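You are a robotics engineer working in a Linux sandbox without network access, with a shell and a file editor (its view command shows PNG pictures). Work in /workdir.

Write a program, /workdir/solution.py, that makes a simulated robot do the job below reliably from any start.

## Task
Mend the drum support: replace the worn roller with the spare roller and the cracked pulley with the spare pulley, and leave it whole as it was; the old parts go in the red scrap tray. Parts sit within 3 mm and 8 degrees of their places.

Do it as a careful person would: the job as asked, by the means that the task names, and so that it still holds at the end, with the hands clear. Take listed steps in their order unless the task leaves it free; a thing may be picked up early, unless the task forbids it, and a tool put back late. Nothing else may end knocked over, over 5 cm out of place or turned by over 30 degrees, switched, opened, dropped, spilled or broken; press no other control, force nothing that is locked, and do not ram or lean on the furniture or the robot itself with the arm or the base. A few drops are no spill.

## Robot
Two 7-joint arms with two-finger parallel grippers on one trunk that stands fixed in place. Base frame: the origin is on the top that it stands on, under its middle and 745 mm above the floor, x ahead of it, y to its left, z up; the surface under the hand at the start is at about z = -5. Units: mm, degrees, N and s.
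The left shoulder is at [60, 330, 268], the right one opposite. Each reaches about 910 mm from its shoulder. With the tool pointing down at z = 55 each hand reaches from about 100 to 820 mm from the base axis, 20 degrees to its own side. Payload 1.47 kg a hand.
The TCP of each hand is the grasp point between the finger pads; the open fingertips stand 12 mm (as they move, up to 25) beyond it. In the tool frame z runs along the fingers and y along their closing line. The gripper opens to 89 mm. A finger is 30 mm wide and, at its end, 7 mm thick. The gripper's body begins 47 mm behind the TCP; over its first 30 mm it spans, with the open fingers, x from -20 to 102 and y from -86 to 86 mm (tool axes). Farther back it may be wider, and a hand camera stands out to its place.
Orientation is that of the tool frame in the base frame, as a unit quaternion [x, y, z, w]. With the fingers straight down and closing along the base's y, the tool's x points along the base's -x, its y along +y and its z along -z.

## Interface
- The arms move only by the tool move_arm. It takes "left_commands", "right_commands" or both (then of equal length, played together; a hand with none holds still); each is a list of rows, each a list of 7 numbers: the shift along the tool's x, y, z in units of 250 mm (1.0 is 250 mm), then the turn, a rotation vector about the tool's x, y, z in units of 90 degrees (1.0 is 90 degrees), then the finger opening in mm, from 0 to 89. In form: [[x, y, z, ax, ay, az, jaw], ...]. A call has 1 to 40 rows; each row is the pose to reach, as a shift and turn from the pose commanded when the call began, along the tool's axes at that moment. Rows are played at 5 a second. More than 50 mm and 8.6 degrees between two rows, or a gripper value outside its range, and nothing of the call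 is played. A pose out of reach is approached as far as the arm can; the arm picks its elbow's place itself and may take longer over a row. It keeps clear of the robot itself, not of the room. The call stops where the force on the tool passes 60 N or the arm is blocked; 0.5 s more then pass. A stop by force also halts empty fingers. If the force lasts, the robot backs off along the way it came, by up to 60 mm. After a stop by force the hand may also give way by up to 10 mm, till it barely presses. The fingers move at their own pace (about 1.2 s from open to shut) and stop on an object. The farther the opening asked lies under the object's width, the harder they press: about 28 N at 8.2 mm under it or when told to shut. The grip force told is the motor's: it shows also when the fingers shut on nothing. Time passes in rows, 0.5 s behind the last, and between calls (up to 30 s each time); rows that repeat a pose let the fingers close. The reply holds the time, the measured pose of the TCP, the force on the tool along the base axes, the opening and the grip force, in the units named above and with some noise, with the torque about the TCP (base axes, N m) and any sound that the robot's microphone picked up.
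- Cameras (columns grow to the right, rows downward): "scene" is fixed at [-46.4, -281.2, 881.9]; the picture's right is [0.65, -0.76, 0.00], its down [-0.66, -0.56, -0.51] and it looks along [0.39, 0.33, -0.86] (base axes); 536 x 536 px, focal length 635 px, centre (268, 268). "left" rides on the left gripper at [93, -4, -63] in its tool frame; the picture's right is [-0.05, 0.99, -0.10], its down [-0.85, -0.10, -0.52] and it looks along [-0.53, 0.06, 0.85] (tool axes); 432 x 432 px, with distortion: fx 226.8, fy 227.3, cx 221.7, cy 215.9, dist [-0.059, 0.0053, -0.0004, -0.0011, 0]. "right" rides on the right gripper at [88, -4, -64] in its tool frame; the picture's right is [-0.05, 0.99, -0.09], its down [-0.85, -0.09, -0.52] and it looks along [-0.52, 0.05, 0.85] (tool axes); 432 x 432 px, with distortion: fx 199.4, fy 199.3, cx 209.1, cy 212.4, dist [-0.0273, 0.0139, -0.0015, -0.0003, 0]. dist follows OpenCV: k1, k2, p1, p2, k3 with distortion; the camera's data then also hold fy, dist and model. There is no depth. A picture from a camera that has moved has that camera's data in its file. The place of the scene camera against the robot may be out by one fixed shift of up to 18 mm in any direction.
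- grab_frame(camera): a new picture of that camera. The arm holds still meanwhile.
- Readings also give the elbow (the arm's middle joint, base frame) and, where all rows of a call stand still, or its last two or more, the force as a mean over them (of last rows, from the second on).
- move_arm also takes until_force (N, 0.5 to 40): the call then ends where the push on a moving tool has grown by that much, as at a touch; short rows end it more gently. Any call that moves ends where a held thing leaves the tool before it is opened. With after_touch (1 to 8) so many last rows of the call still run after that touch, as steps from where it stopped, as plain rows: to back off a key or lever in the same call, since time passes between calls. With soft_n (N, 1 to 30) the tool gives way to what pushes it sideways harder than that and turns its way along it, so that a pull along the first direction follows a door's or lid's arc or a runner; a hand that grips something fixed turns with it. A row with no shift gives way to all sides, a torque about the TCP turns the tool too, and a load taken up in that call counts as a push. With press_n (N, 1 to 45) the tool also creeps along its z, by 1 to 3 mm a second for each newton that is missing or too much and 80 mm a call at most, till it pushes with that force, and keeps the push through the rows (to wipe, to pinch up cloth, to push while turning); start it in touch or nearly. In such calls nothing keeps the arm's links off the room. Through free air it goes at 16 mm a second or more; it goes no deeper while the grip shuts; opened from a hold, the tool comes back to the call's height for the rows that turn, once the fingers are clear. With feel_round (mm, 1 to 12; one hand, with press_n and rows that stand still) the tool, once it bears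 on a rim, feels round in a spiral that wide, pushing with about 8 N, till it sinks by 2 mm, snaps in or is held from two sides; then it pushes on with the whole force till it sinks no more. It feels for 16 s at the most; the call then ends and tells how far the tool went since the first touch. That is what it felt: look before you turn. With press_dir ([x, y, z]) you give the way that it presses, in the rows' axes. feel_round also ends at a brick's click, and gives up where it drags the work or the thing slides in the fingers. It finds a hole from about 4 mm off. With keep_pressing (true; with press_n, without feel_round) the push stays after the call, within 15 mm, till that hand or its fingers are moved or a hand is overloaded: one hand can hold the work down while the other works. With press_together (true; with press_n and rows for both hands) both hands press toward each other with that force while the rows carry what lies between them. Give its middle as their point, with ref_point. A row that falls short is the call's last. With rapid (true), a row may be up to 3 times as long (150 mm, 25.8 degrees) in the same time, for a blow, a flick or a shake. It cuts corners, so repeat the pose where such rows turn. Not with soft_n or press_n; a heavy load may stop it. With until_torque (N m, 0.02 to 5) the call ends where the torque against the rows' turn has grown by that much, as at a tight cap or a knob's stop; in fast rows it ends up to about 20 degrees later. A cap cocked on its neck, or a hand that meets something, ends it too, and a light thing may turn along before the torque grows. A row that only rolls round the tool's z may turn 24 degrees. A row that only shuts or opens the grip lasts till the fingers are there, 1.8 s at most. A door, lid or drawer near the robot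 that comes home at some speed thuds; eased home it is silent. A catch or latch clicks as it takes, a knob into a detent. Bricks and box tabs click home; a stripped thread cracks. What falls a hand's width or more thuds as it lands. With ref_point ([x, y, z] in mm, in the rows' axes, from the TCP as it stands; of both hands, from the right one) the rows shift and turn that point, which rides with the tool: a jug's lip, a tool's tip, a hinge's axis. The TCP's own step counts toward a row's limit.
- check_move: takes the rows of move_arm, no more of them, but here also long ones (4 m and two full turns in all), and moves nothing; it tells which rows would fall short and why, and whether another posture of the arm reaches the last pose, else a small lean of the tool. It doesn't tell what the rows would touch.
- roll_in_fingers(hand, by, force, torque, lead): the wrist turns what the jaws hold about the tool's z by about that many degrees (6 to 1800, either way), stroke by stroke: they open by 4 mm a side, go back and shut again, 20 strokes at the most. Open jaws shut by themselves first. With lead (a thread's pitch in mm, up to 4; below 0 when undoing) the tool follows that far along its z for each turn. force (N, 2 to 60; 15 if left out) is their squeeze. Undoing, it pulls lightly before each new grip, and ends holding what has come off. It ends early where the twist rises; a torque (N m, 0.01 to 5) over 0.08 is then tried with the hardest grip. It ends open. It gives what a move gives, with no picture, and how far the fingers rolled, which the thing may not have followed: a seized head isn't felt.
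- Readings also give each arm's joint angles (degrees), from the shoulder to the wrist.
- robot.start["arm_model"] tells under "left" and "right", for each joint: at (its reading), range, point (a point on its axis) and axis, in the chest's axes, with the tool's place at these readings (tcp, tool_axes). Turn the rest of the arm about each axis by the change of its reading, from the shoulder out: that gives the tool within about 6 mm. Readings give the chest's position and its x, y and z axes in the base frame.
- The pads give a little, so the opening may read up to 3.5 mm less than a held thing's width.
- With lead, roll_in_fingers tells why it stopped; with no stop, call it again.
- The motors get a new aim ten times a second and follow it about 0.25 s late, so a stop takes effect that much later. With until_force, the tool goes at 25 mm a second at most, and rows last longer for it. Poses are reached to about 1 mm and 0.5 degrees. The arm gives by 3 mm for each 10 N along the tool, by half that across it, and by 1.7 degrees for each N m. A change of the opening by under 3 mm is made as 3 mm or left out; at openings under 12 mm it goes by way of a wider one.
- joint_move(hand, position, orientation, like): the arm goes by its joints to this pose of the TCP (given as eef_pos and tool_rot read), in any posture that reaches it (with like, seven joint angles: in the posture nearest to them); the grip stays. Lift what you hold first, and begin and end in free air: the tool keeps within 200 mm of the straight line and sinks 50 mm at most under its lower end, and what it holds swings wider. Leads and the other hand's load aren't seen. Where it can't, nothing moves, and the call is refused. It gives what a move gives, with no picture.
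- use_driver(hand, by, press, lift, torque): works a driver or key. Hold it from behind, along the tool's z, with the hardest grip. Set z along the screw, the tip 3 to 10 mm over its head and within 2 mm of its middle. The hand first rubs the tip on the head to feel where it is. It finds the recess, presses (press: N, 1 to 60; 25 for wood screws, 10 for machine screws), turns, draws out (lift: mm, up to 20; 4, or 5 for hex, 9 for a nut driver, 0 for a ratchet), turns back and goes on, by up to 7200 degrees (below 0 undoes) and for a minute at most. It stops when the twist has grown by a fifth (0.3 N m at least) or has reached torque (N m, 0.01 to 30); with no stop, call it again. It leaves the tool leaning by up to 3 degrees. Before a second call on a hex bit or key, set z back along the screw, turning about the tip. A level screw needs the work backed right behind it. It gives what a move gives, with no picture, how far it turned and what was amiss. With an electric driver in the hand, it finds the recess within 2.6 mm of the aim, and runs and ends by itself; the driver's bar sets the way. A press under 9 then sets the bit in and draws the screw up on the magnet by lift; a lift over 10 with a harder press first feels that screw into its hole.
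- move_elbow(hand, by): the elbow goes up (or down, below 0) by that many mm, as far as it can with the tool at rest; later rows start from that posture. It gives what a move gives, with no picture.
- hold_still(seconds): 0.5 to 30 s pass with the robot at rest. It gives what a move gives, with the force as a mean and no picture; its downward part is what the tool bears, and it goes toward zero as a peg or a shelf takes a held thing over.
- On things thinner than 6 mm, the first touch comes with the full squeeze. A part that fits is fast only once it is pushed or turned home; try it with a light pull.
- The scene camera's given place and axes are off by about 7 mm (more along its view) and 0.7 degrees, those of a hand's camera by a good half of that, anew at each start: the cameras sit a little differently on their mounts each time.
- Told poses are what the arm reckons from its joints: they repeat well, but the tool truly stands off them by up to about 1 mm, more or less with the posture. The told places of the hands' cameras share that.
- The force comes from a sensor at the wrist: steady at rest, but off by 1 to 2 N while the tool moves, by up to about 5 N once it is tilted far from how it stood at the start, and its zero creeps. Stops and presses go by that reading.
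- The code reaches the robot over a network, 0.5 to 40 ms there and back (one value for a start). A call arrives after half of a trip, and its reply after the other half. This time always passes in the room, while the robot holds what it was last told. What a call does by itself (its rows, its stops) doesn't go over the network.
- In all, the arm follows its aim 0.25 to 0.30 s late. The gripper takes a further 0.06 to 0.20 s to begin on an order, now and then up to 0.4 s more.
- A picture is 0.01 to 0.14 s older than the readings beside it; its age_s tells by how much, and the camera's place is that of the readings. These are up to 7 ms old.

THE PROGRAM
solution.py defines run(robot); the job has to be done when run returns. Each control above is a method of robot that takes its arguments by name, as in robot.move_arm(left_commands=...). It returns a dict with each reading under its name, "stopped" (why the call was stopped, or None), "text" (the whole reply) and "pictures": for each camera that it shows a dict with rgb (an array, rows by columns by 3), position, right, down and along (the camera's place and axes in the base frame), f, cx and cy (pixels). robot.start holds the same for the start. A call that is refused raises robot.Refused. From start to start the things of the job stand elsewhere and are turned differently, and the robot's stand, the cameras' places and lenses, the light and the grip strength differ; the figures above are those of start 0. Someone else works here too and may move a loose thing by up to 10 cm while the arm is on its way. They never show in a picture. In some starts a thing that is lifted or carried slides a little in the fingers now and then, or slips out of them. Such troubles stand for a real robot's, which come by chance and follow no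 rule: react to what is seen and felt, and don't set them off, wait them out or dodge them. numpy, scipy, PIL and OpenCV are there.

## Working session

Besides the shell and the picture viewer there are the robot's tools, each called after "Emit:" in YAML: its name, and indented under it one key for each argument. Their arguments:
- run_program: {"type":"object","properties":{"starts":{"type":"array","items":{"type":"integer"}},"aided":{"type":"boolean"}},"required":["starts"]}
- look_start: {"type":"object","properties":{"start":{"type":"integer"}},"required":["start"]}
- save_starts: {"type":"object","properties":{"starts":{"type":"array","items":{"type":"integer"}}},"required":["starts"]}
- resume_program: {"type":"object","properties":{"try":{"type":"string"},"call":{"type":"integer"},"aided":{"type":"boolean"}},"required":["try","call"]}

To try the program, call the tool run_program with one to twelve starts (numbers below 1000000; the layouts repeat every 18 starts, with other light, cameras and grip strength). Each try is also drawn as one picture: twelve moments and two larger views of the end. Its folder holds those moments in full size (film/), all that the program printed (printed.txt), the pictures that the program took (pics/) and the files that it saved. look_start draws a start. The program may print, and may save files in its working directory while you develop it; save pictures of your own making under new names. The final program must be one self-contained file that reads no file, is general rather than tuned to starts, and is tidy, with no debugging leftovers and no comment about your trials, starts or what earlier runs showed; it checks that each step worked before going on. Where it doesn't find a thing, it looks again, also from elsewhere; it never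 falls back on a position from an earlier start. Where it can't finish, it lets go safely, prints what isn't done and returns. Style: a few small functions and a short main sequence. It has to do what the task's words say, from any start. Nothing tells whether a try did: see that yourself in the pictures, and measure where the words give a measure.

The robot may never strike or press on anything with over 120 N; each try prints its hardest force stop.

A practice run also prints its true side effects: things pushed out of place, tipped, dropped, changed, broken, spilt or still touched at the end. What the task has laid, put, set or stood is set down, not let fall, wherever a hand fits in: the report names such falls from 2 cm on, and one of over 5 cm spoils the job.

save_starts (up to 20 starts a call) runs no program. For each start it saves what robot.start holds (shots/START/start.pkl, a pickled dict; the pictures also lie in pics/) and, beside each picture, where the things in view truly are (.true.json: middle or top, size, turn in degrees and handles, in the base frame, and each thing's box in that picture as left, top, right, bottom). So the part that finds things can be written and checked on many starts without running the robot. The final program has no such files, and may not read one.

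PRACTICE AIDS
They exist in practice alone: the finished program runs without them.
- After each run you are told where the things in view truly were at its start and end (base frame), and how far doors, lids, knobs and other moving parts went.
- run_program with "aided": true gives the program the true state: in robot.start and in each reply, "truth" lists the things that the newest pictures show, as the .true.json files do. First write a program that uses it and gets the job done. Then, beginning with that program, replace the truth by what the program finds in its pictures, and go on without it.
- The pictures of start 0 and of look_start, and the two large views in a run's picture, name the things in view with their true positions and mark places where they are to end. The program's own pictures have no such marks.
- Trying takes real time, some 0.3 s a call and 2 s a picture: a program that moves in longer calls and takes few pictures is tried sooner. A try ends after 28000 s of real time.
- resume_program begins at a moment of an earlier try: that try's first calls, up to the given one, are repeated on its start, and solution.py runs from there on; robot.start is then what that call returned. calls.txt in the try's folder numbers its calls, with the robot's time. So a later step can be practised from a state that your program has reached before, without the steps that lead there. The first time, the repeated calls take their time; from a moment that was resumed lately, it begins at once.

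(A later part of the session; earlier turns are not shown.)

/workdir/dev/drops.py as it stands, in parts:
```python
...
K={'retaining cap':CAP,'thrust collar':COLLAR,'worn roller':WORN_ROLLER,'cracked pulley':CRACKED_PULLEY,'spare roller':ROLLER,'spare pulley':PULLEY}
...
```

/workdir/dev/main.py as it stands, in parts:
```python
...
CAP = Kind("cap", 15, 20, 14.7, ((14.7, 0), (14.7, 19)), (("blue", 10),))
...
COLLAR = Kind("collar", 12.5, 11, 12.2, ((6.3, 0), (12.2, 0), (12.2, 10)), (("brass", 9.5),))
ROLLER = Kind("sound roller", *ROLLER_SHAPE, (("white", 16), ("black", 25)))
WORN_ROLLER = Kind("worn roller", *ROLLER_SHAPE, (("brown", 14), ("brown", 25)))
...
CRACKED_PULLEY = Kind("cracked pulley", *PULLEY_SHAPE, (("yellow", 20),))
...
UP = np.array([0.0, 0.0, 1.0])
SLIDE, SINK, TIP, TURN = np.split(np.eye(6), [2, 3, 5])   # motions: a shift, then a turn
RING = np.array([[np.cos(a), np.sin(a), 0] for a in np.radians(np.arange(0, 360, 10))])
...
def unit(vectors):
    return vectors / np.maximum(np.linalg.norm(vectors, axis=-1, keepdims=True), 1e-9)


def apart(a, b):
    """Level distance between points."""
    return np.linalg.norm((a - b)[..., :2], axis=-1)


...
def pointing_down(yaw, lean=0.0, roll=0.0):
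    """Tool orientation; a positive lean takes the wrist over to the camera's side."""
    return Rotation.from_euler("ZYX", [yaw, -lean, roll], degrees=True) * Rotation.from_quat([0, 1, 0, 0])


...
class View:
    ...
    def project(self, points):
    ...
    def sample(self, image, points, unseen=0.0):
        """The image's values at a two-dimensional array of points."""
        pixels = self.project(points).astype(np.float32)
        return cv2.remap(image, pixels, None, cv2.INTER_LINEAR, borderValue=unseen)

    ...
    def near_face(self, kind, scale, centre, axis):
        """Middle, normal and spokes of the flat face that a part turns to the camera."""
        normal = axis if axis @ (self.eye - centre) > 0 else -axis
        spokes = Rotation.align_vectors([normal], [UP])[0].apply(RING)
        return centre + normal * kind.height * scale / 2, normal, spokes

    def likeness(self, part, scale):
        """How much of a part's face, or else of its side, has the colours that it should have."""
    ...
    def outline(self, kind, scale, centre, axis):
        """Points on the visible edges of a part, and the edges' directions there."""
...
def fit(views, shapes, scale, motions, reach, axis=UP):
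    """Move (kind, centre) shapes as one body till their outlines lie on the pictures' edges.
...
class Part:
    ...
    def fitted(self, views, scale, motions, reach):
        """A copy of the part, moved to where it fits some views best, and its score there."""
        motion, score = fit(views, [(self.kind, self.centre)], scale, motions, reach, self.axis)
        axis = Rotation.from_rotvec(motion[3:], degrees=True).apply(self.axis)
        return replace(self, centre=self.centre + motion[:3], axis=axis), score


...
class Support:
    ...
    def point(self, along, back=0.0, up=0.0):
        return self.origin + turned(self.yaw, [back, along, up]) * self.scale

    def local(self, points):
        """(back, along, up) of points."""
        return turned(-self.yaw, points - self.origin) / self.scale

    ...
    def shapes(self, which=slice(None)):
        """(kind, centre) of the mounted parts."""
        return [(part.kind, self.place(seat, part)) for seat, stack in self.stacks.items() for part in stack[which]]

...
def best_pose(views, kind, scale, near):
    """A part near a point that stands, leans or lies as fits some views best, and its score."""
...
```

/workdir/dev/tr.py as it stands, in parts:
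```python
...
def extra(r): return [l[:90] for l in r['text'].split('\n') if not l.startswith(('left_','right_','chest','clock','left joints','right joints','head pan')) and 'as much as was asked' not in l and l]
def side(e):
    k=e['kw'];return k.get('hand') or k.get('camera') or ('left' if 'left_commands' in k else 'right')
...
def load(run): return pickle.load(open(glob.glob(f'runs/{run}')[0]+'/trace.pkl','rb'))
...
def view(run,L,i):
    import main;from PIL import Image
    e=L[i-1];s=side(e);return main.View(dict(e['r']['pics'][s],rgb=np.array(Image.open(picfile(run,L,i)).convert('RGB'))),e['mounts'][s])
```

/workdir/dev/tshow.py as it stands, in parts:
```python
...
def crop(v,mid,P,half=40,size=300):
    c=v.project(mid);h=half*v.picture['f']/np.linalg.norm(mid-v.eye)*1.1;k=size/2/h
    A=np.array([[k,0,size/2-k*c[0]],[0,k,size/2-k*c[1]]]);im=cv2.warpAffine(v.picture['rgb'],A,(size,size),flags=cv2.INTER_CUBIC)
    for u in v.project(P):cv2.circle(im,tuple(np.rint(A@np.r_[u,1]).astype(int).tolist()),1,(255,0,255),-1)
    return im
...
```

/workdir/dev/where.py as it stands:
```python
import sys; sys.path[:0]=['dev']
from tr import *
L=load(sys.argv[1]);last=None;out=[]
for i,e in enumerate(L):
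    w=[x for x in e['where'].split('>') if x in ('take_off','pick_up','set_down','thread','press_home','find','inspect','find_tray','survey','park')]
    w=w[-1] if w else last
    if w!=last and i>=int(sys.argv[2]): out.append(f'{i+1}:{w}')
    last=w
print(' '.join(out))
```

Emit:
run_program:
  starts: [27,31,32,33]
  aided: true

```text
start 27: the program ran to its end; ended at 636 s after 420 calls; force stops 0; side effects: pressed on corridor with the arm or base; picture: runs/024_start27/film.png
truly, at the start (base frame, mm): spare roller middle [443.0, -208.0, 19.0], turned 69.0 degrees; support roller middle [391.0, -83.0, 39.0], turned -81.0 degrees; spare pulley middle [513.0, -316.0, 19.0], turned -148.0 degrees; thrust collar middle [362.0, 104.0, 55.0], turned -81.0 degrees; thrust collar middle [391.0, -83.0, 55.0], turned -81.0 degrees; retaining cap middle [362.0, 104.0, 70.0], turned -81.0 degrees; retaining cap middle [391.0, -83.0, 70.0], turned -81.0 degrees; retaining cap middle [376.0, 11.0, 60.0], turned -81.0 degrees; worn roller middle [362.0, 104.0, 39.0], turned -81.0 degrees; cracked pulley middle [376.0, 11.0, 39.0], turned -81.0 degrees; scrap top [331.0, 298.0, 12.0], turned 175.0 degrees; leaflet middle [659.0, 189.0, 132.0], turned -81.0 degrees; drum support middle [382.0, 12.0, 41.0], turned -81.0 degrees; red scrap tray middle [331.0, 298.0, 23.0], turned 175.0 degrees; roller kit board middle [380.0, 11.0, 10.0], turned -81.0 degrees
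truly, at the end (base frame, mm): spare roller middle [362.0, 104.0, 39.0], turned -135.0 degrees; support roller middle [391.0, -83.0, 39.0], turned -81.0 degrees; spare pulley middle [513.0, -316.0, 19.0], turned -148.0 degrees; thrust collar middle [288.0, 11.0, 13.0], turned -80.0 degrees; thrust collar middle [391.0, -83.0, 55.0], turned -81.0 degrees; retaining cap middle [273.0, 65.0, 18.0], turned -81.0 degrees; retaining cap middle [391.0, -83.0, 70.0], turned -81.0 degrees; retaining cap middle [298.0, -44.0, 18.0], turned -81.0 degrees; worn roller middle [368.0, 296.0, 22.0], turned 70.0 degrees; cracked pulley middle [320.0, -184.0, 19.0], turned 59.0 degrees; red scrap tray middle [331.0, 298.0, 23.0], turned 175.0 degrees; leaflet middle [659.0, 189.0, 132.0], turned -81.0 degrees; drum support middle [382.0, 12.0, 41.0], turned -81.0 degrees; roller kit board middle [380.0, 11.0, 10.0], turned -81.0 degrees; hose seal box middle [779.0, -469.0, 33.0], turned -62.0 degrees
Setback in the step 'scrap the worn roller': DROP 0 [([-64.0, 115.0, 29.0], 90)].
Setback in the step 'scrap the worn roller': it had tipped and was first set down turned.
Setback in the step 'fit the spare roller': DROP 0 [([-64.0, -127.0, 19.0], 17)].
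Setback in the step 'fit the spare roller': it had tipped and was first set down turned.
Setback in the step 'scrap the cracked pulley': DROP 0 [([-80.0, 89.0, 25.0], 139)].
Setback in the step 'scrap the cracked pulley': it is no longer where it was seen.
Setback in the step 'scrap the cracked pulley': something is in the way of setting it down.
Setback in the step 'scrap the cracked pulley': the left arm was stopped: stopped in row 6 (left hand): the arm was blocked; the commanded pose is now the measured one.
Setback in the step 'scrap the cracked pulley': the left arm was stopped: stopped in row 6 (left hand): the arm was blocked (forearm on something outside); the commanded pose is now the measured one.
Setback in the step 'scrap the cracked pulley': the left arm was stopped: stopped in row 6 (left hand): the arm was blocked; the commanded pose is now the measured one.
Setback in the step 'scrap the cracked pulley': the left arm was stopped: stopped in row 6 (left hand): the arm was blocked; the commanded pose is now the measured one.
Setback in the step 'scrap the cracked pulley': the left arm was stopped: stopped in row 6 (left hand): the arm was blocked; the commanded pose is now the measured one.
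Setback in the step 'set down what is held': something is in the way of setting it down.
Setback in the step 'set down what is held': something is in the way of setting it down.
Setback in the step 'set down what is held': something is in the way of setting it down.
Not done: scrap the cracked pulley; fit the spare pulley; put the collar back; put the roller's cap back; put the pulley's cap back; check that both old parts lie in the tray.

start 31: the program ran to its end; ended at 1139 s after 763 calls; force stops 0; side effects: none; picture: runs/024_start31/film.png
truly, at the start (base frame, mm): spare roller middle [531.0, -394.0, 15.0], turned -2.0 degrees; support roller middle [395.0, -199.0, 36.0], turned -76.0 degrees; spare pulley middle [547.0, -314.0, 15.0], turned 12.0 degrees; thrust collar middle [395.0, -199.0, 51.0], turned -76.0 degrees; retaining cap middle [348.0, -19.0, 66.0], turned -76.0 degrees; retaining cap middle [395.0, -199.0, 66.0], turned -76.0 degrees; retaining cap middle [372.0, -109.0, 56.0], turned -76.0 degrees; worn roller middle [348.0, -19.0, 36.0], turned -76.0 degrees; cracked pulley middle [372.0, -109.0, 36.0], turned -76.0 degrees; scrap top [331.0, 167.0, 9.0], turned 101.0 degrees; leaflet middle [647.0, -6.0, 129.0], turned -77.0 degrees; drum support middle [377.0, -108.0, 38.0], turned -76.0 degrees; roller kit board middle [375.0, -108.0, 7.0], turned -76.0 degrees; red scrap tray middle [331.0, 167.0, 20.0], turned 101.0 degrees
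truly, at the end (base frame, mm): spare roller middle [348.0, -18.0, 36.0], turned 47.0 degrees; support roller middle [391.0, -199.0, 36.0], turned -75.0 degrees; spare pulley middle [369.0, -109.0, 36.0], turned -115.0 degrees; thrust collar middle [347.0, -19.0, 51.0], turned -146.0 degrees; retaining cap middle [225.0, -242.0, 11.0], turned 114.0 degrees; retaining cap middle [390.0, -199.0, 66.0], turned -76.0 degrees; retaining cap middle [309.0, -211.0, 15.0], turned -76.0 degrees; worn roller middle [337.0, 132.0, 19.0], turned -138.0 degrees; cracked pulley middle [322.0, 204.0, 19.0], turned 162.0 degrees; scrap top [332.0, 167.0, 9.0], turned 101.0 degrees; red scrap tray middle [332.0, 167.0, 20.0], turned 101.0 degrees; drum support middle [374.0, -107.0, 38.0], turned -77.0 degrees; roller kit board middle [375.0, -108.0, 7.0], turned -76.0 degrees; leaflet middle [647.0, -6.0, 129.0], turned -77.0 degrees
Setback in the step 'scrap the worn roller': DROP 0 [([-76.0, 54.0, 25.0], 145)].
Setback in the step 'scrap the worn roller': something is in the way of setting it down.
Setback in the step 'fit the spare roller': DROP 0 [([-62.0, -20.0, 23.0], 4)].
Setback in the step 'fit the spare roller': it is no longer where it was seen.
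Setback in the step 'fit the spare roller': it did not go down the shaft.
Setback in the step 'scrap the cracked pulley': DROP 0 [([-51.0, 143.0, 21.0], 26)].
Setback in the step 'scrap the cracked pulley': something is in the way of setting it down.
Setback in the step 'fit the spare pulley': DROP 0 [([-55.0, -129.0, 20.0], 24)].
Setback in the step 'fit the spare pulley': it had tipped and was first set down turned.
Setback in the step 'put the collar back': DROP 0 [([-70.0, 126.0, 11.0], 90)].
Setback in the step 'put the collar back': something is in the way of setting it down.
Setback in the step 'put the collar back': it did not go down the shaft.
Setback in the step 'put the collar back': it was not between the fingers.
Setback in the step 'put the collar back': the fingers met something beside it and nudged it away.
Setback in the step 'put the roller's cap back': DROP 0 [([-186.0, -98.0, 6.0], 90), ([-89.0, -92.0, 10.0], 0)].
Setback in the step 'put the roller's cap back': it is no longer where it was seen.
Setback in the step 'put the roller's cap back': it is no longer where it was seen.
Setback in the step 'put the roller's cap back': it is no longer where it was seen.
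Setback in the step 'put the roller's cap back': it is no longer where it was seen.
Setback in the step 'put the roller's cap back': it is no longer where it was seen.
Setback in the step 'put the roller's cap back': it is no longer where it was seen.
Setback in the step 'put the roller's cap back': it is no longer where it was seen.
Not done: put the roller's cap back; put the pulley's cap back; check that both old parts lie in the tray.

start 32: the program ran to its end; ended at 768 s after 548 calls; force stops 0; side effects: dr clip0 was dropped, not set down; picture: runs/024_start32/film.png
truly, at the start (base frame, mm): spare roller middle [406.0, -284.0, 11.0], turned 106.0 degrees; support roller middle [345.0, -76.0, 33.0], turned -93.0 degrees; spare pulley middle [313.0, -218.0, 11.0], turned 100.0 degrees; thrust collar middle [354.0, 123.0, 49.0], turned -93.0 degrees; thrust collar middle [345.0, -76.0, 49.0], turned -93.0 degrees; retaining cap middle [354.0, 123.0, 65.0], turned -93.0 degrees; retaining cap middle [345.0, -76.0, 65.0], turned -93.0 degrees; retaining cap middle [350.0, 23.0, 54.0], turned -93.0 degrees; worn roller middle [354.0, 123.0, 33.0], turned -93.0 degrees; cracked pulley middle [350.0, 23.0, 33.0], turned -93.0 degrees; scrap top [394.0, 290.0, 4.0], turned -90.0 degrees; drum support middle [356.0, 23.0, 34.0], turned -93.0 degrees; roller kit board middle [354.0, 23.0, 1.0], turned -93.0 degrees; red scrap tray middle [394.0, 290.0, 16.0], turned -90.0 degrees; leaflet middle [642.0, -40.0, 123.0], turned -91.0 degrees
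truly, at the end (base frame, mm): spare roller middle [354.0, 123.0, 33.0], turned 172.0 degrees; support roller middle [345.0, -75.0, 33.0], turned -92.0 degrees; spare pulley middle [350.0, 24.0, 33.0], turned 44.0 degrees; thrust collar middle [354.0, 123.0, 49.0], turned -145.0 degrees; retaining cap middle [285.0, 94.0, 15.0], turned -98.0 degrees; retaining cap middle [345.0, -76.0, 65.0], turned -92.0 degrees; retaining cap middle [258.0, -17.0, 10.0], turned -93.0 degrees; worn roller middle [391.0, 326.0, 15.0], turned 28.0 degrees; cracked pulley middle [394.0, 252.0, 15.0], turned -21.0 degrees; scrap top [394.0, 290.0, 4.0], turned -90.0 degrees; red scrap tray middle [394.0, 290.0, 16.0], turned -90.0 degrees; drum support middle [356.0, 23.0, 34.0], turned -92.0 degrees; leaflet middle [642.0, -40.0, 123.0], turned -91.0 degrees; roller kit board middle [354.0, 23.0, 1.0], turned -93.0 degrees; hose seal box middle [672.0, -529.0, 27.0], turned -130.0 degrees
Setback in the step 'scrap the worn roller': DROP 0 [([-38.0, 89.0, 25.0], 0)].
Setback in the step 'fit the spare roller': DROP 0 [([-34.0, -178.0, 18.0], 164)].
Setback in the step 'scrap the cracked pulley': DROP 0 [([-113.0, 116.0, 11.0], 180)].
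Setback in the step 'scrap the cracked pulley': the fingers met something beside it and nudged it away.
Setback in the step 'fit the spare pulley': DROP 0 [([-49.0, -67.0, 22.0], 29)].
Setback in the step 'fit the spare pulley': it had tipped and was first set down turned.
Setback in the step 'put the collar back': DROP 0 [([-94.0, 159.0, 5.0], 180)].
Setback in the step 'put the roller's cap back': DROP 0 [([-68.0, 70.0, 15.0], 90), ([-90.0, -44.0, 10.0], 0)].
Setback in the step 'put the roller's cap back': it is no longer where it was seen.
Setback in the step 'put the roller's cap back': it is no longer where it was seen.
Setback in the step 'put the roller's cap back': it is no longer where it was seen.
Setback in the step 'put the roller's cap back': it is no longer where it was seen.
Setback in the step 'put the roller's cap back': it is no longer where it was seen.
Setback in the step 'put the roller's cap back': it is no longer where it was seen.
Setback in the step 'put the roller's cap back': it is no longer where it was seen.
Not done: put the roller's cap back; put the pulley's cap back; check that both old parts lie in the tray.

start 33: the program ran to its end; ended at 811 s after 525 calls; force stops 0; side effects: none; picture: runs/024_start33/film.png
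truly, at the start (base frame, mm): spare roller middle [347.0, -329.0, 16.0], turned -160.0 degrees; support roller middle [319.0, -60.0, 36.0], turned -89.0 degrees; spare pulley middle [295.0, -385.0, 11.0], turned -97.0 degrees; thrust collar middle [315.0, 128.0, 52.0], turned -89.0 degrees; thrust collar middle [319.0, -60.0, 52.0], turned -89.0 degrees; retaining cap middle [315.0, 128.0, 67.0], turned -89.0 degrees; retaining cap middle [319.0, -60.0, 67.0], turned -89.0 degrees; retaining cap middle [317.0, 34.0, 56.0], turned -89.0 degrees; worn roller middle [315.0, 128.0, 36.0], turned -89.0 degrees; cracked pulley middle [317.0, 34.0, 36.0], turned -89.0 degrees; scrap top [340.0, 307.0, 9.0], turned 91.0 degrees; drum support middle [323.0, 34.0, 38.0], turned -89.0 degrees; leaflet middle [614.0, -2.0, 129.0], turned -89.0 degrees; roller kit board middle [322.0, 42.0, 7.0], turned -88.0 degrees; red scrap tray middle [340.0, 307.0, 21.0], turned 91.0 degrees
truly, at the end (base frame, mm): spare roller middle [347.0, -329.0, 16.0], turned -160.0 degrees; support roller middle [319.0, -60.0, 36.0], turned -89.0 degrees; spare pulley middle [295.0, -385.0, 11.0], turned -97.0 degrees; thrust collar middle [232.0, 5.0, 10.0], turned -88.0 degrees; thrust collar middle [319.0, -60.0, 52.0], turned -89.0 degrees; retaining cap middle [188.0, 68.0, 15.0], turned -140.0 degrees; retaining cap middle [319.0, -60.0, 67.0], turned -89.0 degrees; retaining cap middle [317.0, 34.0, 56.0], turned -89.0 degrees; worn roller middle [66.0, 233.0, 24.0], turned -64.0 degrees; cracked pulley middle [317.0, 34.0, 36.0], turned -89.0 degrees; scrap top [340.0, 307.0, 9.0], turned 91.0 degrees; red scrap tray middle [340.0, 307.0, 21.0], turned 91.0 degrees; drum support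 middle [323.0, 34.0, 38.0], turned -89.0 degrees; roller kit board middle [322.0, 42.0, 7.0], turned -88.0 degrees; leaflet middle [614.0, -2.0, 129.0], turned -89.0 degrees
Setback in the step 'scrap the worn roller': DROP 0 [([-263.0, 218.0, 20.0], 90)].
Setback in the step 'scrap the worn roller': the worn roller is not to be seen.
Setback in the step 'scrap the worn roller': the worn roller is not to be seen.
Setback in the step 'scrap the worn roller': the worn roller is not to be seen.
Setback in the step 'scrap the worn roller': the worn roller is not to be seen.
Setback in the step 'scrap the worn roller': the worn roller is not to be seen.
Setback in the step 'scrap the worn roller': the worn roller is not to be seen.
Setback in the step 'scrap the worn roller': the worn roller is not to be seen.
Not done: scrap the worn roller; fit the spare roller; take the pulley's cap off; scrap the cracked pulley; fit the spare pulley; put the collar back; put the roller's cap back; put the pulley's cap back; check that both old parts lie in the tray.
```

```bash
cd /workdir && python3 dev/where.py 024_start27 270 | cut -c1-500; python3 dev/where.py 024_start31 670 | cut -c1-200;python3 dev/where.py 024_start32 480 | cut -c1-200; cat > dev/held.py <<'E'
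import sys; sys.path[:0]=['dev']
from tr import *
from main import *
N={'cap':'retaining cap','collar':'thrust collar','sound roller':'spare roller','sound pulley':'spare pulley'}
for run in sys.argv[1:]:
    L=load(run)
    for i,e in enumerate(L[:-1]):
        if e['where'].endswith('pick_up>grip>look') and L[i+1]['loads']:
            s=side(e);n,off,lean=L[i+1]['loads'][s];r=L[i-1]['r'];R=Rotation.from_quat(r[s+'_tool_rot']);p=np.array(r[s+'_eef_pos'])
            T=[t for t in e['r']['truth'] if t['name']==N.get(n,n)]
            if not T:continue
            t=min(T,key=lambda t:np.linalg.norm(t['centre']-p));a=(R*pointing_down(0).inv()).as_euler('ZYX',degrees=True)
            if 3<t['tilt']<177 or abs(lean)>1: print(run[4:],i+1,n,'yaw/lean',round(a[0]),round(-a[1]),'tilt',t['tilt'],'load_lean',round(lean),'err',off-R.inv().apply(t['centre']-p))
E
python3 dev/held.py 024_start27 024_start31 024_start32 023_start28
```

```text
272:take_off 288:park 289:set_down 293:find_tray 297:take_off 313:find_tray 316:find 321:inspect 323:pick_up 328:find_tray 332:find 335:inspect 337:pick_up 346:park 350:set_down 355:find_tray 359:set_down 360:find_tray 363:set_down 364:find_tray 367:set_down 368:find_tray 371:set_down 372:find_tray 375:set_down 376:park 379:set_down 384:park 388:set_down 393:park 397:set_down 402:park 406:set_down
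674:find 678:inspect 683:pick_up 692:find 696:inspect 701:pick_up 710:find 714:inspect 719:pick_up 728:find 732:inspect 737:pick_up 746:find 750:inspect 755:pick_up
482:pick_up 489:find 491:inspect 494:pick_up 501:find 503:inspect 506:pick_up 513:find 515:inspect 518:pick_up 525:find 527:inspect 530:pick_up 537:find 539:inspect 542:pick_up
start27 139 worn roller yaw/lean 14 24 tilt 90 load_lean -42 err [-1.2  0.7 -0.2]
start27 226 sound roller yaw/lean 14 0 tilt 17 load_lean -15 err [-0.3  0.7  0.4]
start27 345 cracked pulley yaw/lean -136 0 tilt 139 load_lean -39 err [ 1.6 -0.2  0.1]
start31 138 worn roller yaw/lean 150 0 tilt 145 load_lean -35 err [ 1.5 -0.2 -0.4]
start31 220 sound roller yaw/lean 60 0 tilt 4 load_lean 0 err [ 1.4 -0.8 -0.8]
start31 348 cracked pulley yaw/lean 180 0 tilt 26 load_lean 23 err [-0.4 -0.2  0.5]
start31 415 sound pulley yaw/lean -158 0 tilt 24 load_lean 22 err [-1.  -2.6  0. ]
start31 497 collar yaw/lean -151 24 tilt 90 load_lean -42 err [ 2.2  0.5 -2.3]
start32 200 sound roller yaw/lean 83 0 tilt 163 load_lean -16 err [ 2.3  0.9 -0.8]
start32 351 sound pulley yaw/lean 3 0 tilt 29 load_lean -27 err [ 0.8 -0.6 -0.3]
start28 129 worn roller yaw/lean 66 0 tilt 21 load_lean 0 err [ 1.6 -0.1 -2.7]
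```

```bash
cd /workdir && cat > /tmp/e.py <<'E'
import sys; sys.path.insert(0,'dev')
from tr import *
from main import *
def sh(run,I):
  L=load(run)
  for i in I:
    e=L[i-1];r=e['r'];s=side(e)
    if s+'_tool_rot' in r:
        R=Rotation.from_quat(r[s+'_tool_rot']);print(i,e['where'][-22:],np.array(r[s+'_eef_pos']).round(),(R*pointing_down(0).inv()).as_euler('ZYX',degrees=True).round(),np.array(r[s+'_joint angles']).round(),np.array(r[s+'_elbow']).round())
sh('024_start27',range(343,360))
for run in('024_start31','023_start28'):
  L=load(run)
  I=[i for i,e in enumerate(L) if e['where'].endswith('set_down>look')];print(I,[Support(*L[i]['sup'],{}).local(np.array(L[i-1]['r'][side(L[i])+'_eef_pos'])) for i in I]);sh(run,I)
np.set_printoptions(precision=2)
for run,a,near in (('024_start32',489,[285,94,15.]),('024_start31',692,[225,-242,11.])):
    L=load(run);I=[i+1 for i in range(a-1,a+18) if L[i]['call']=='grab_frame'];k=[n for n,i in enumerate(I) if 'pick_up' in L[i-1]['where']][0];I=I[k-2:k+1]
    v,w,c=(view(run,L,i) for i in I);o,y,s=L[a]['sup']
    p,sc=best_pose([v,w],CAP,s,np.array(near));print(I,p.centre,p.axis,sc)
    q,sc=p.fitted([v,c],s,[*SLIDE/3,np.r_[2*unit(p.centre-v.eye),0,0,0]],5)
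    q2,sc2=q.fitted([c],s,SLIDE,1.5)
    print(q.centre,sc,q2.centre,sc2,c.likeness(q2,s))
    face,n,ring=c.near_face(CAP,s,q2.centre,q2.axis)
    print(np.percentile(c.sample(c.lab,(face+ring*10*s)[None])[0],[20,50,80],axis=0).tolist())
E
python3 /tmp/e.py
```

```text
343 up>lower_round>feel_to [290.  82.  35.] [-136.   -0.    0.] [  3.  -1.  45. 156.   2.  24.  90.] [ 91. 292. 562.]
344 e>pick_up>grip>set_jaw [290.  82.  35.] [-136.   -0.    0.] [  3.  -1.  45. 156.   2.  24.  90.] [ 91. 292. 562.]
346 travel>swing>rise>move [289.  82. 159.] [-136.   -0.    0.] [ 10. -26.  36. 149.  18.  53.  76.] [-32. 316. 551.]
347 k>look_at>travel>swing [297.   3. 195.] [44. -0.  0.] [ 33. -11.  20. 134.   5.  57. -85.] [ 44. 319. 565.]
348 rk>look_at>travel>move [297.   4. 196.] [44. -0.  0.] [ 33. -11.  20. 134.   5.  57. -86.] [ 43. 319. 565.]
350 >set_down>travel>swing [ 321. -183.  159.] [44. 39.  0.] [  36.   24.   16.  105.   41.   56. -110.] [184. 221. 516.]
351 k>set_down>travel>move [ 320. -182.  119.] [44. 39. -0.] [  36.   27.   17.  107.   42.   51. -113.] [195. 212. 505.]
352 >park>set_down>feel_to [ 321. -183.   36.] [44. 39. -0.] [  36.   37.   18.  106.   44.   43. -119.] [226. 189. 471.]
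354 _run_code>rise>move [ 321. -182.  119.] [44. 39. -0.] [  35.   28.   19.  107.   41.   50. -112.] [198. 214. 505.]
355 travel>swing>rise>move [ 321. -182.  160.] [44. 39. -0.] [  34.   24.   19.  106.   40.   55. -109.] [185. 225. 517.]
356 h>look_at>travel>swing [322. 282. 274.] [58. -0. -0.] [ -26.  -49.   26.  145.   20.   82. -133.] [-101.  226.  495.]
357 ch>look_at>travel>move [322. 282. 273.] [58.  0. -0.] [ -26.  -49.   26.  145.   20.   82. -133.] [-101.  226.  496.]
359 down>travel>swing>move [312. 288. 236.] [82. 13.  0.] [ 50. -60. -40. 152. -22.  77. -68.] [-63. 530. 452.]
[145, 154, 355, 363, 422, 504] [array([ -84.7, -175.9,   36.3]), array([ 36.9, 266.5,  32.7]), array([ -95.1, -185.1,   55.8]), array([ 33.4, 338.3,  33.5]), array([ -90.1, -176.1,   29.2]), array([ -76. , -183.4,   49.4])]
145 >park>set_down>feel_to [ 336. -286.   39.] [50. 35.  0.] [  55.   48.    4.   84.   44.   46. -104.] [203. 120. 423.]
154 scrap>set_down>feel_to [342. 139.  36.] [56. 35.  0.] [   9.    8.    8.  146.   47.   47. -145.] [152. 308. 550.]
355 >park>set_down>feel_to [ 329. -297.   57.] [ 50. -20.  -0.] [ 75.  78. -12.  22.  -5.  91. -59.] [147.  46. 280.]
363 scrap>set_down>feel_to [322. 202.  36.] [ 56. -23.  -0.] [-33. -24.  80. 165.   2.  24. -81.] [ -5. 226. 539.]
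422 >park>set_down>feel_to [ 332. -288.   32.] [-57. -22.  -0.] [-23. -15.  42. 171. -37.  19. -69.] [  38. -282.  561.]
504 >park>set_down>feel_to [ 340. -290.   51.] [49. 42.  0.] [  52.   50.    4.   81.   51.   51. -111.] [214. 124. 418.]
[134, 143] [array([ 16.8, 321. ,  40.5]), array([ 17.9, 321.6,  40.7])]
134 scrap>set_down>feel_to [346. 340.  43.] [152.   0.  -0.] [-41. -15.  45. 165.  24.  27. -46.] [ 53. 275. 560.]
143 scrap>set_down>feel_to [347. 341.  44.] [153.   0.   0.] [-42. -15.  45. 165.  24.  27. -46.] [ 54. 275. 561.]
[490, 493, 496] [285.26  93.28  16.02] [ 0.99 -0.13 -0.02] 0.701926016524457
[285.36  93.59  15.54] 0.7217248829832212 [285.35  93.8   15.54] 0.7270553096874223 0.19444445
[[2.152419090270996, 0.998291015625, -19.612548828125], [4.291200637817383, 2.605255126953125, -16.595550537109375], [5.748319625854492, 3.7939453125, -9.2806396484375]]
[695, 698, 704] [ 224.32 -242.9    11.89] [0.91 0.42 0.02] 0.7459017511194316
[ 224.3  -242.74   10.19] 0.7168988453234593 [ 224.25 -242.35   10.19] 0.7792457242189287 0.16666667
[[3.1378746032714844, 2.50225830078125, -19.633148193359375], [7.2514564990997314, 3.398193359375, -17.845802307128906], [8.816719055175781, 4.2177734375, -11.47015380859375]]
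```

```bash
cd /workdir && cat > /tmp/e.py <<'E'
import sys; sys.path.insert(0,'dev')
from tr import *
from main import *
for run in sorted(glob.glob('runs/0[12]*/trace.pkl')):
    L=pickle.load(open(run,'rb'));I=[i+1 for i,e in enumerate(L) if e['where'].endswith('swing>move')]
    if I:print(run[5:-10],I[:6],L[I[0]-1]['where'][-50:])
L=load('024_start31')
for i,e in enumerate(L):
    if e['where'].endswith('thread>line_up>look') and i<560:
        s=side(e);n,off,lean=L[i+1]['loads'][s];r=L[i-1]['r'];R=Rotation.from_quat(r[s+'_tool_rot']);p=np.array(r[s+'_eef_pos'])
        t=min(e['r']['truth'],key=lambda t:np.linalg.norm(t.get('centre',[0,0,0])-p));print(i+1,n,t['tilt'],lean,off,R.inv().apply(t['centre']-p))
        for k in range(i+1,i+7):
            if 'thread' in L[k]['where']:print('    ',L[k]['where'].split('>')[-1],L[k]['r'].get(s+'_eef_pos'),[x[:70] for x in extra(L[k]['r'])])
E
python3 /tmp/e.py
```

```text
014_start10 [52, 147] park>take>take_off>hold_down>travel>swing>move
014_start19 [52, 189] park>take>take_off>hold_down>travel>swing>move
014_start7 [52, 164] park>take>take_off>hold_down>travel>swing>move
014_start8 [179] park>take>take_off>hold_down>travel>swing>move
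016_start13 [65, 167] park>take>take_off>hold_down>travel>swing>move
016_start15 [66, 169] park>take>take_off>hold_down>travel>swing>move
016_start2 [65, 166] park>take>take_off>hold_down>travel>swing>move
016_start21 [68, 170] park>take>take_off>hold_down>travel>swing>move
016_start22 [65, 77, 177, 276] park>take>take_off>hold_down>travel>swing>move
016_start23 [66, 170] park>take>take_off>hold_down>travel>swing>move
016_start24 [64, 169] park>take>take_off>hold_down>travel>swing>move
016_start7 [66, 168] park>take>take_off>hold_down>travel>swing>move
017_start15 [66, 172] park>take>take_off>hold_down>travel>swing>move
017_start21 [68, 196] park>take>take_off>hold_down>travel>swing>move
017_start25 [66, 171] park>take>take_off>hold_down>travel>swing>move
017_start27 [65, 168] park>take>take_off>hold_down>travel>swing>move
017_start29 [66, 167] park>take>take_off>hold_down>travel>swing>move
017_start30 [66, 179] park>take>take_off>hold_down>travel>swing>move
017_start32 [66, 174] park>take>take_off>hold_down>travel>swing>move
017_start34 [65, 185] park>take>take_off>hold_down>travel>swing>move
017_start35 [65, 171] park>take>take_off>hold_down>travel>swing>move
017_start40 [65, 166] park>take>take_off>hold_down>travel>swing>move
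018_start24 [67, 163] take>take_off>hold_down>travel>swing>move
018_start27 [67] take>take_off>hold_down>travel>swing>move
018_start30 [67] take>take_off>hold_down>travel>swing>move
018_start32 [67, 164] take>take_off>hold_down>travel>swing>move
018_start34 [67] take>take_off>hold_down>travel>swing>move
018_start35 [67] take>take_off>hold_down>travel>swing>move
019_start15 [66] park>take>take_off>hold_down>travel>swing>move
019_start25 [65] park>take>take_off>hold_down>travel>swing>move
019_start28 [65] park>take>take_off>hold_down>travel>swing>move
019_start30 [66] park>take>take_off>hold_down>travel>swing>move
019_start31 [65] park>take>take_off>hold_down>travel>swing>move
020_start30 [66] park>take>take_off>hold_down>travel>swing>move
021_start30 [66, 196] park>take>take_off>hold_down>travel>swing>move
021_start40 [65, 166] park>take>take_off>hold_down>travel>swing>move
022_start27 [65, 169] take>take>take_off>hold_down>travel>swing>move
022_start30 [66, 169] take>take>take_off>hold_down>travel>swing>move
023_start27 [65] take>take>take_off>hold_down>travel>swing>move
023_start28 [65, 213] take>take>take_off>hold_down>travel>swing>move
023_start29 [66] take>take>take_off>hold_down>travel>swing>move
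024_start27 [65, 278, 359, 363, 367, 371] take>take>take_off>hold_down>travel>swing>move
024_start31 [65, 294, 353] take>take>take_off>hold_down>travel>swing>move
024_start32 [66, 225] take>take>take_off>hold_down>travel>swing>move
024_start33 [66] take>take>take_off>hold_down>travel>swing>move
226 sound roller 4 -0.3700148149576137 [ 0.4  0.2 13.2] [-0.9  0.2 13.7]
     move [348.7, -18.7, 115.9] []
     move [391.1, -86.3, 146.7] []
     look None ['taken']
     move [349.0, -18.4, 115.2] []
     feel_to [349.3, -19.4, 102.5] []
     look None ['taken']
232 sound roller 3 -0.3700148149576137 [-0.6 -0.1 14.4] [-1.6  0.3 13.5]
     move [348.2, -19.3, 103.7] []
     feel_to [347.9, -19.7, 93.0] []
     press [347.8, -19.7, 76.1] ['the left tool went since the first touch: [-0.1, 0.1, -17.0]', 'stopped in row 2 (left hand): it sank and bears again, or is held from']
     press [348.0, -19.5, 74.3] []
     press [348.1, -19.5, 73.4] []
271 sound roller 0 -0.26325380784626873 [ 0.6 -0.2 13.5] [-0.7 -0.5 14.2]
     move [348.3, -18.5, 115.3] []
     move [390.1, -87.3, 146.8] []
     look None ['taken']
     move [348.5, -18.7, 115.1] []
     feel_to [348.1, -18.2, 102.7] []
     look None ['taken']
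277 sound roller 0 -0.26325380784626873 [ 0.6 -0.2 14.1] [-0.1  0.2 13.7]
     move [348.3, -18.4, 104.0] []
     feel_to [348.0, -19.4, 49.7] []
     set_jaw [348.0, -19.4, 49.7] []
     move [348.4, -18.6, 115.6] []
449 sound pulley 0 0.10524345010716729 [-0.  -0.2 18.7] [-0.6  0.8 19.1]
     move [367.9, -109.6, 97.6] []
     feel_to [367.7, -109.6, 54.4] []
     set_jaw [367.6, -110.5, 54.5] []
     move [368.2, -110.1, 116.0] []
535 collar 0 0.0 [-2.  -0.2 23.5] [ 1.4 -0.2 20.5]
     move [345.1, -19.9, 107.9] []
     feel_to [345.2, -20.3, 95.5] []
     press [345.3, -20.5, 95.5] []
     press [345.4, -20.5, 95.5] []
```

```bash
cd /workdir && cat > /tmp/e.py <<'E'
import sys; sys.path.insert(0,'dev')
from tr import *
from main import *
run='024_start31';L=load(run)
for i in range(500,536):
    e=L[i]
    if e['call']=='grab_frame':
        s=side(e);r=[x for x in L[:i] if 'left_tool_rot' in x['r']][-1]['r'];R=Rotation.from_quat(r[s+'_tool_rot']);p=np.array(r[s+'_eef_pos'])
        T=[t for t in e['r']['truth'] if 'collar' in t['name'] and t['centre'][0]<380]
        print(i+1,e['where'][-24:],p,[(t['centre'],t['tilt'],R.inv().apply(t['centre']-p)) for t in T],L[i+1]['loads'].get(s,'  ')[1])
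full=(ROLLER,COLLAR,CAP)
for i in (226,232,271,277):
    o,y,s=L[i-1]['sup'];S=Support(o,y,s,{k:list(map(Part,v)) for k,v in zip((-1,0,1),(full,(CRACKED_PULLEY,CAP),()))});v=view(run,L,i)
    print(o,y,fit([v],S.shapes(),s,SLIDE,1.5))
E
python3 /tmp/e.py
```

```text
501 e>take>park>look_at>look [ 291.6 -122.5  192.2] [([290.0, -124.0, 165.0], 66, array([ 2.2,  0.2, 27.2]))] [ 3.1  0.4 24.7]
505 >take>park>set_down>look [ 340.1 -290.5   51.2] [([327.0, -305.0, 32.0], 24, array([ 1.7,  0.2, 27.3]))] [ 0.5  0.4 27.5]
510 mount>park>look_at>look [ 291.4 -122.1  191.9] [([290.0, -124.0, 165.0], 66, array([ 2.4, -0.2, 26.9]))] [ 0.5  0.4 27.5]
519 ate_support>look_at>look [388.6 -86.4 147.3] [([252.0, 22.0, 10.0], 0, array([  9.5, 174.4, 137. ]))]  
523 find>search>look_at>look [277.1  49.6 152.6] [([252.0, 22.0, 10.0], 0, array([ 38.1,   0.4, 142.4]))]  
527 t>take>take>pick_up>look [252.5  22.9 115.2] [([252.0, 22.0, 10.0], 0, array([  0.2,   0.1, 105.2]))]  
531 e>take>pick_up>grip>look [253.8  23.   30.6] [([253.0, 22.0, 10.0], 0, array([ 1.3, -0.1, 20.6]))] [-2.  -0.2 22.6]
535 ount>thread>line_up>look [345.7 -19.8 106.5] [([345.0, -21.0, 86.0], 0, array([ 1.4, -0.2, 20.5]))] [-2.  -0.2 23.5]
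[ 371.7 -108.8    5.5] 14.530231074197129 (array([-0.4,  0.5,  0. ,  0. ,  0. ,  0. ]), np.float64(0.18614316449386564))
[ 371.8 -108.6    5.5] 14.593745127163944 (array([-0.5,  0.3,  0. ,  0. ,  0. ,  0. ]), np.float64(0.1883119378363033))
[ 371.7 -108.5    5.5] 14.694226337862693 (array([-0.8,  0.4,  0. ,  0. ,  0. ,  0. ]), np.float64(0.18977767256059658))
[ 371.4 -108.8    5.5] 14.64678465785616 (array([-0.5,  0.4,  0. ,  0. ,  0. ,  0. ]), np.float64(0.18710651759363747))
```

```bash
cd /workdir && cat > /tmp/e.py <<'E'
import sys; sys.path.insert(0,'dev')
from tr import *
from main import *
N={'cap':'retaining cap','collar':'thrust collar','sound roller':'spare roller','sound pulley':'spare pulley'}
E={}
for run in sorted(glob.glob('runs/02[0-9]*/trace.pkl')):
    L=pickle.load(open(run,'rb'))
    for i,e in enumerate(L[:-1]):
        if e['where'].endswith(('grip>look','thread>line_up>look')) and L[i+1]['loads'] and 'truth' in e['r']:
            s=side(e);n,off,lean=L[i+1]['loads'][s];r=L[i-1]['r'];R=Rotation.from_quat(r[s+'_tool_rot']);p=np.array(r[s+'_eef_pos'])
            T=[t for t in e['r']['truth'] if t['name']==N.get(n,n)]
            if not T:continue
            t=min(T,key=lambda t:np.linalg.norm(t['centre']-p));err=off-R.inv().apply(t['centre']-p)
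            if abs(err).max()>30:continue
            E.setdefault((n,e['where'].split('>')[-2]),[]).append(err)
            if abs(err[0])>2.2:print(run[5:-10],i+1,n,e['where'][-22:],t['tilt'],round(lean),err)
for k,v in sorted(E.items()):print(k,len(v),np.mean(v,0),np.std(v,0))
run='024_start31';L=load(run);v=view(run,L,531);o,y,s=L[530]['sup']
for z in (8,9,10,10.6,12):
    p,sc=Part(COLLAR,np.array([253.,22.5,z])).fitted([v],s,SLIDE,2);print(p.centre,sc)
v,c=view(run,L,523),view(run,L,527)
p,_=Part(COLLAR,np.array([252.,22,10.6])).fitted([v],s,SLIDE,1.5)
q,sc=p.fitted([v,c],s,[*SLIDE/3,np.r_[2*unit(p.centre-v.eye),0,0,0]],5);print(q.centre,sc,o[2]+5.5*s)
print(L[528]['where'],L[528]['r']['left_eef_pos'],extra(L[528]['r']))
E
python3 /tmp/e.py
```

```text
021_start30 156 sound roller take>pick_up>grip>look 0 0 [-15.   -0.3  -0.7]
023_start28 167 sound roller take>pick_up>grip>look 0 0 [ 2.6  0.3 -0.5]
023_start28 186 sound roller take>pick_up>grip>look 180 0 [ 2.8 -0.4 -0.1]
023_start28 194 sound roller nt>thread>line_up>look 179 0 [ 2.4 -0.3 -0.8]
023_start29 151 worn roller take>pick_up>grip>look 14 0 [-3.4 -0.2  6.4]
024_start31 497 collar take>pick_up>grip>look 90 -42 [ 2.2  0.5 -2.3]
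024_start31 531 collar take>pick_up>grip>look 0 0 [-3.3 -0.2  2. ]
024_start31 535 collar nt>thread>line_up>look 0 0 [-3.4 -0.1  2.9]
024_start32 117 worn roller ake>take_off>grip>look 0 0 [2.7 0.1 0.2]
024_start32 138 worn roller take>pick_up>grip>look 0 0 [ 4.2 -0.3 -1.5]
024_start32 200 sound roller take>pick_up>grip>look 163 -16 [ 2.3  0.9 -0.8]
024_start32 206 sound roller nt>thread>line_up>look 179 -16 [ 3.1 -0.4  0. ]
('cap', 'grip') 35 [ 0.  -0.2 -0. ] [0.6 0.7 0.5]
('cap', 'line_up') 6 [ 0.5 -0.3 -0.1] [0.5 0.2 0.8]
('collar', 'grip') 22 [ 0.2  0.  -0.3] [0.9 0.4 0.7]
('collar', 'line_up') 7 [-0.8 -0.1  0.5] [1.1 0.2 1.1]
('cracked pulley', 'grip') 11 [ 0.7  0.1 -0.3] [0.6 0.3 0.5]
('sound pulley', 'grip') 11 [ 0.  -0.4 -0.2] [0.8 0.8 0.4]
('sound pulley', 'line_up') 6 [ 0.4 -0.3 -0.1] [0.3 0.5 0.5]
('sound roller', 'grip') 18 [ 0.5  0.2 -0.2] [3.8 0.6 0.6]
('sound roller', 'line_up') 11 [ 1.6 -0.1 -0.3] [0.6 0.3 0.5]
('worn roller', 'grip') 18 [ 1.2 -0.1 -0.2] [1.5 0.4 1.8]
[254.3  23.6   8. ] 0.554964310374261
[253.5  22.8   9. ] 0.5816247196668967
[252.8  22.   10. ] 0.6024379211024055
[252.3  21.5  10.6] 0.6104421109544829
[251.2  20.4  12. ] 0.6179034304954508
[253.   23.1   7.2] 0.8020549579838459 10.549643645001428
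mount>take>take>pick_up>lower_round>feel_to [253.8, 23.2, 29.9] []
```

```bash
cd /workdir && cat > /tmp/e.py <<'E'
import sys; sys.path.insert(0,'dev')
from tr import *
from main import *
from PIL import Image,ImageDraw
ims=[]
for run,i,name,kind in (('023_start27',186,'spare roller',None),('023_start28',186,'spare roller',ROLLER),('023_start28',194,'spare roller',ROLLER),('024_start32',138,'worn roller',WORN_ROLLER),('024_start32',206,'spare roller',ROLLER)):
    L=load(run);v=view(run,L,i);t=[t for t in L[i-1]['r']['truth'] if t['name']==name][0];c=np.array(t['centre']);s=L[i-1]['sup'][2];print(t.get('size'),s)
    u=v.project(c);r=45*v.picture['f']/np.linalg.norm(v.eye-c);b=(int(u[0]-r),int(u[1]-r),int(u[0]+r),int(u[1]+r))
    im=Image.fromarray(v.picture['rgb']).crop(b).resize((340,340),Image.BICUBIC).point(lambda x:255*(x/255)**.6);D=ImageDraw.Draw(im)
    if kind:
        for q in (v.project(v.outline(kind,s,c,UP)[0])+.5-b[:2])*340/[b[2]-b[0],b[3]-b[1]]:D.ellipse((*(q-1),*(q+1)),fill='red')
    ims.append(im)
W=Image.new('RGB',(1700,340))
for k,im in enumerate(ims):W.paste(im,(340*k,0))
W.save('tmp/m.png')
E
python3 /tmp/e.py
```

```text
[55.0, 53.0, 21.0] 0.9419332011581797
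[56.0, 54.0, 21.0] 0.9508162169871252
[56.0, 54.0, 21.0] 0.9508162169871252
[58.0, 56.0, 22.0] 0.9893305247275685
[58.0, 56.0, 22.0] 0.9893305247275685
```

View /workdir/tmp/m.png

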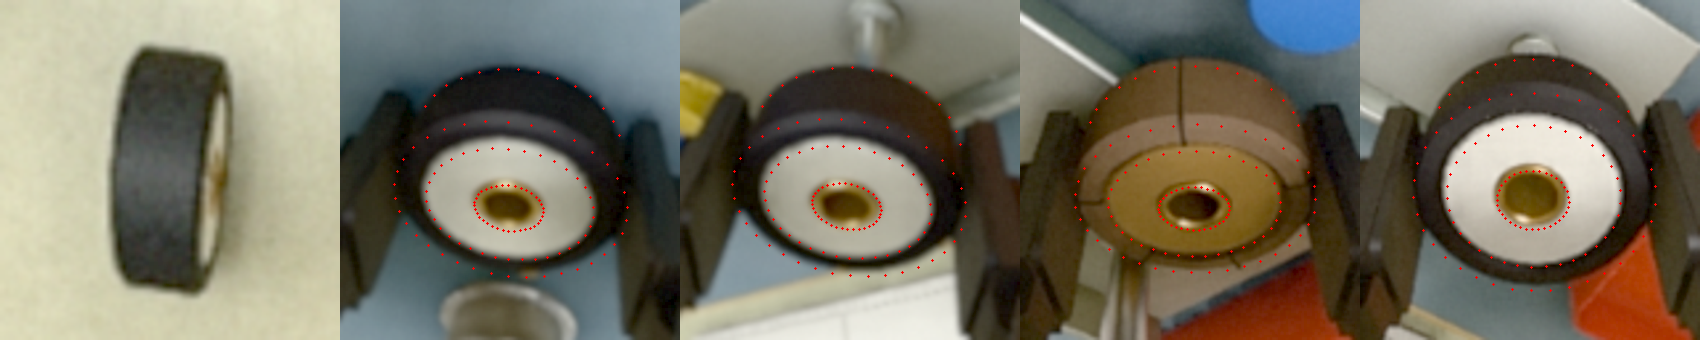

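```bash
cd /workdir && cat > /tmp/e.py <<'E'
import sys; sys.path.insert(0,'dev')
from tr import *
from main import *
from drops import K
np.set_printoptions(precision=2)
D={}
for f in sorted(glob.glob('runs/017*/trace.pkl')+glob.glob('runs/02[1-9]*/trace.pkl')):
    run=f[5:-10];L=load(run)
    for i,e in enumerate(L):
        if e['where'].endswith(('grip>look','pick_up>look','find>look_at>look')):
            v=view(run,L,i+1);s=side(e);p=np.array([x for x in L[:i] if 'left_force' in x['r']][-1]['r'][s+'_eef_pos'])
            T=[t for t in e['r']['truth'] if t['name'] in K and t['tilt']<2 and apart(np.array(t['centre']),p)<45]
            if T:t=max(T,key=lambda t:t['centre'][2]);D.setdefault(t['name'],[]).append((v,np.array(t['centre']),e['sup'][2]))
for name,S in D.items():
    out=[]
    for r0,d0 in K[name].rims:
        R=r0+np.arange(-2,2.1,.25);Z=d0+np.arange(-3,4.1,.25);tot=np.zeros((len(R),len(Z)))
        for v,c,s in S:
            face=c+UP*K[name].height*s/2;ring=RING[(RING@(v.eye-face)>r0)|(d0==0)]
            P=face+s*(R[:,None,None,None]*ring-Z[None,:,None,None]*UP);m=P[8,12]
            tx,ty=unit(v.project(m+.1*np.cross(UP,ring))-v.project(m)).T
            if len(ring):tot+=(v.sample(v.edges,P.reshape(-1,len(ring),3))*np.c_[ty*ty-tx*tx,-2*tx*ty]).sum(2).clip(0).mean(1).reshape(tot.shape)
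        a,b=np.unravel_index(tot.argmax(),tot.shape);out.append(f'({r0},{d0})->({R[a]:.1f},{Z[b]:.1f}) {tot[8,12]/len(S):.2f}/{tot.max()/len(S):.2f}')
    print(name,len(S),*out)
E
python3 /tmp/e.py 2>&1 | tail
```

```text
retaining cap 115 (14.7,0)->(14.9,0.0) 0.54/0.56 (14.7,19)->(13.9,20.5) 0.65/0.67
thrust collar 63 (6.3,0)->(6.3,0.0) 0.55/0.55 (12.2,0)->(12.4,-0.2) 0.54/0.55 (12.2,10)->(10.2,12.5) 0.53/0.60
worn roller 28 (8.5,0)->(6.5,0.2) 0.19/0.26 (20.5,0)->(20.8,0.8) 0.46/0.53 (28.5,0)->(29.0,1.5) 0.28/0.40 (28.7,18.5)->(28.4,20.5) 0.46/0.59
spare roller 84 (8.5,0)->(8.5,1.0) 0.68/0.72 (20.5,0)->(21.0,1.0) 0.65/0.73 (28.5,0)->(29.0,1.5) 0.47/0.54 (28.7,18.5)->(28.4,21.0) 0.55/0.62
cracked pulley 20 (6.4,0)->(6.9,-0.5) 0.30/0.32 (25.8,0)->(26.1,0.0) 0.50/0.52 (25.8,21)->(25.6,21.2) 0.67/0.68
spare pulley 51 (6.4,0)->(6.2,0.0) 0.70/0.71 (25.8,0)->(26.1,0.2) 0.65/0.67 (25.8,21)->(25.8,20.5) 0.61/0.63
```

```bash
cd /workdir && wc -l dev/main.py && grep -n "depth == 0\|ROLLER_SHAPE =\|lies in shade\|past_centre =\|return short\|score > 0.19\|entry - 3\|60 / part\|^BODY\|job.holder(part):" dev/main.py | cut -c1-150; ls runs | tail -3
```

```text
1064 dev/main.py
20:ROLLER_SHAPE = 29, 22, 28.7, ((8.5, 0), (20.5, 0), (28.5, 0), (28.7, 18.5))
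58:BODY = [(x, y, z) for z, edge in ((-42, -25), (-68, -51))   # of the gripper, in the tool frame, with a margin
195:        lab = np.minimum(self.lab + np.float32([18 * (1 - normal[2]), 0, 0]), 100)   # a steep face lies in shade
208:                         for radius, depth in kind.rims if depth == 0], 0)
229:            outward = ring[(ring @ (self.eye - face) > radius) | (depth == 0)]
648:        if score > 0.19 and np.linalg.norm(shift) < 3.5:
776:    past_centre = min((part.stand(scale) - 1.5 - 15 * np.sin(angle)) / np.cos(angle), 20)
809:    return short < 0.7 * part.stand(scale)
864:        if abs(usual - seen.centre[2]) < min(60 / part.kind.radius, 3.5):
920:    if part.centre[2] > entry - 3:
981:    if job.holder(part):
024_start31
024_start32
024_start33
```

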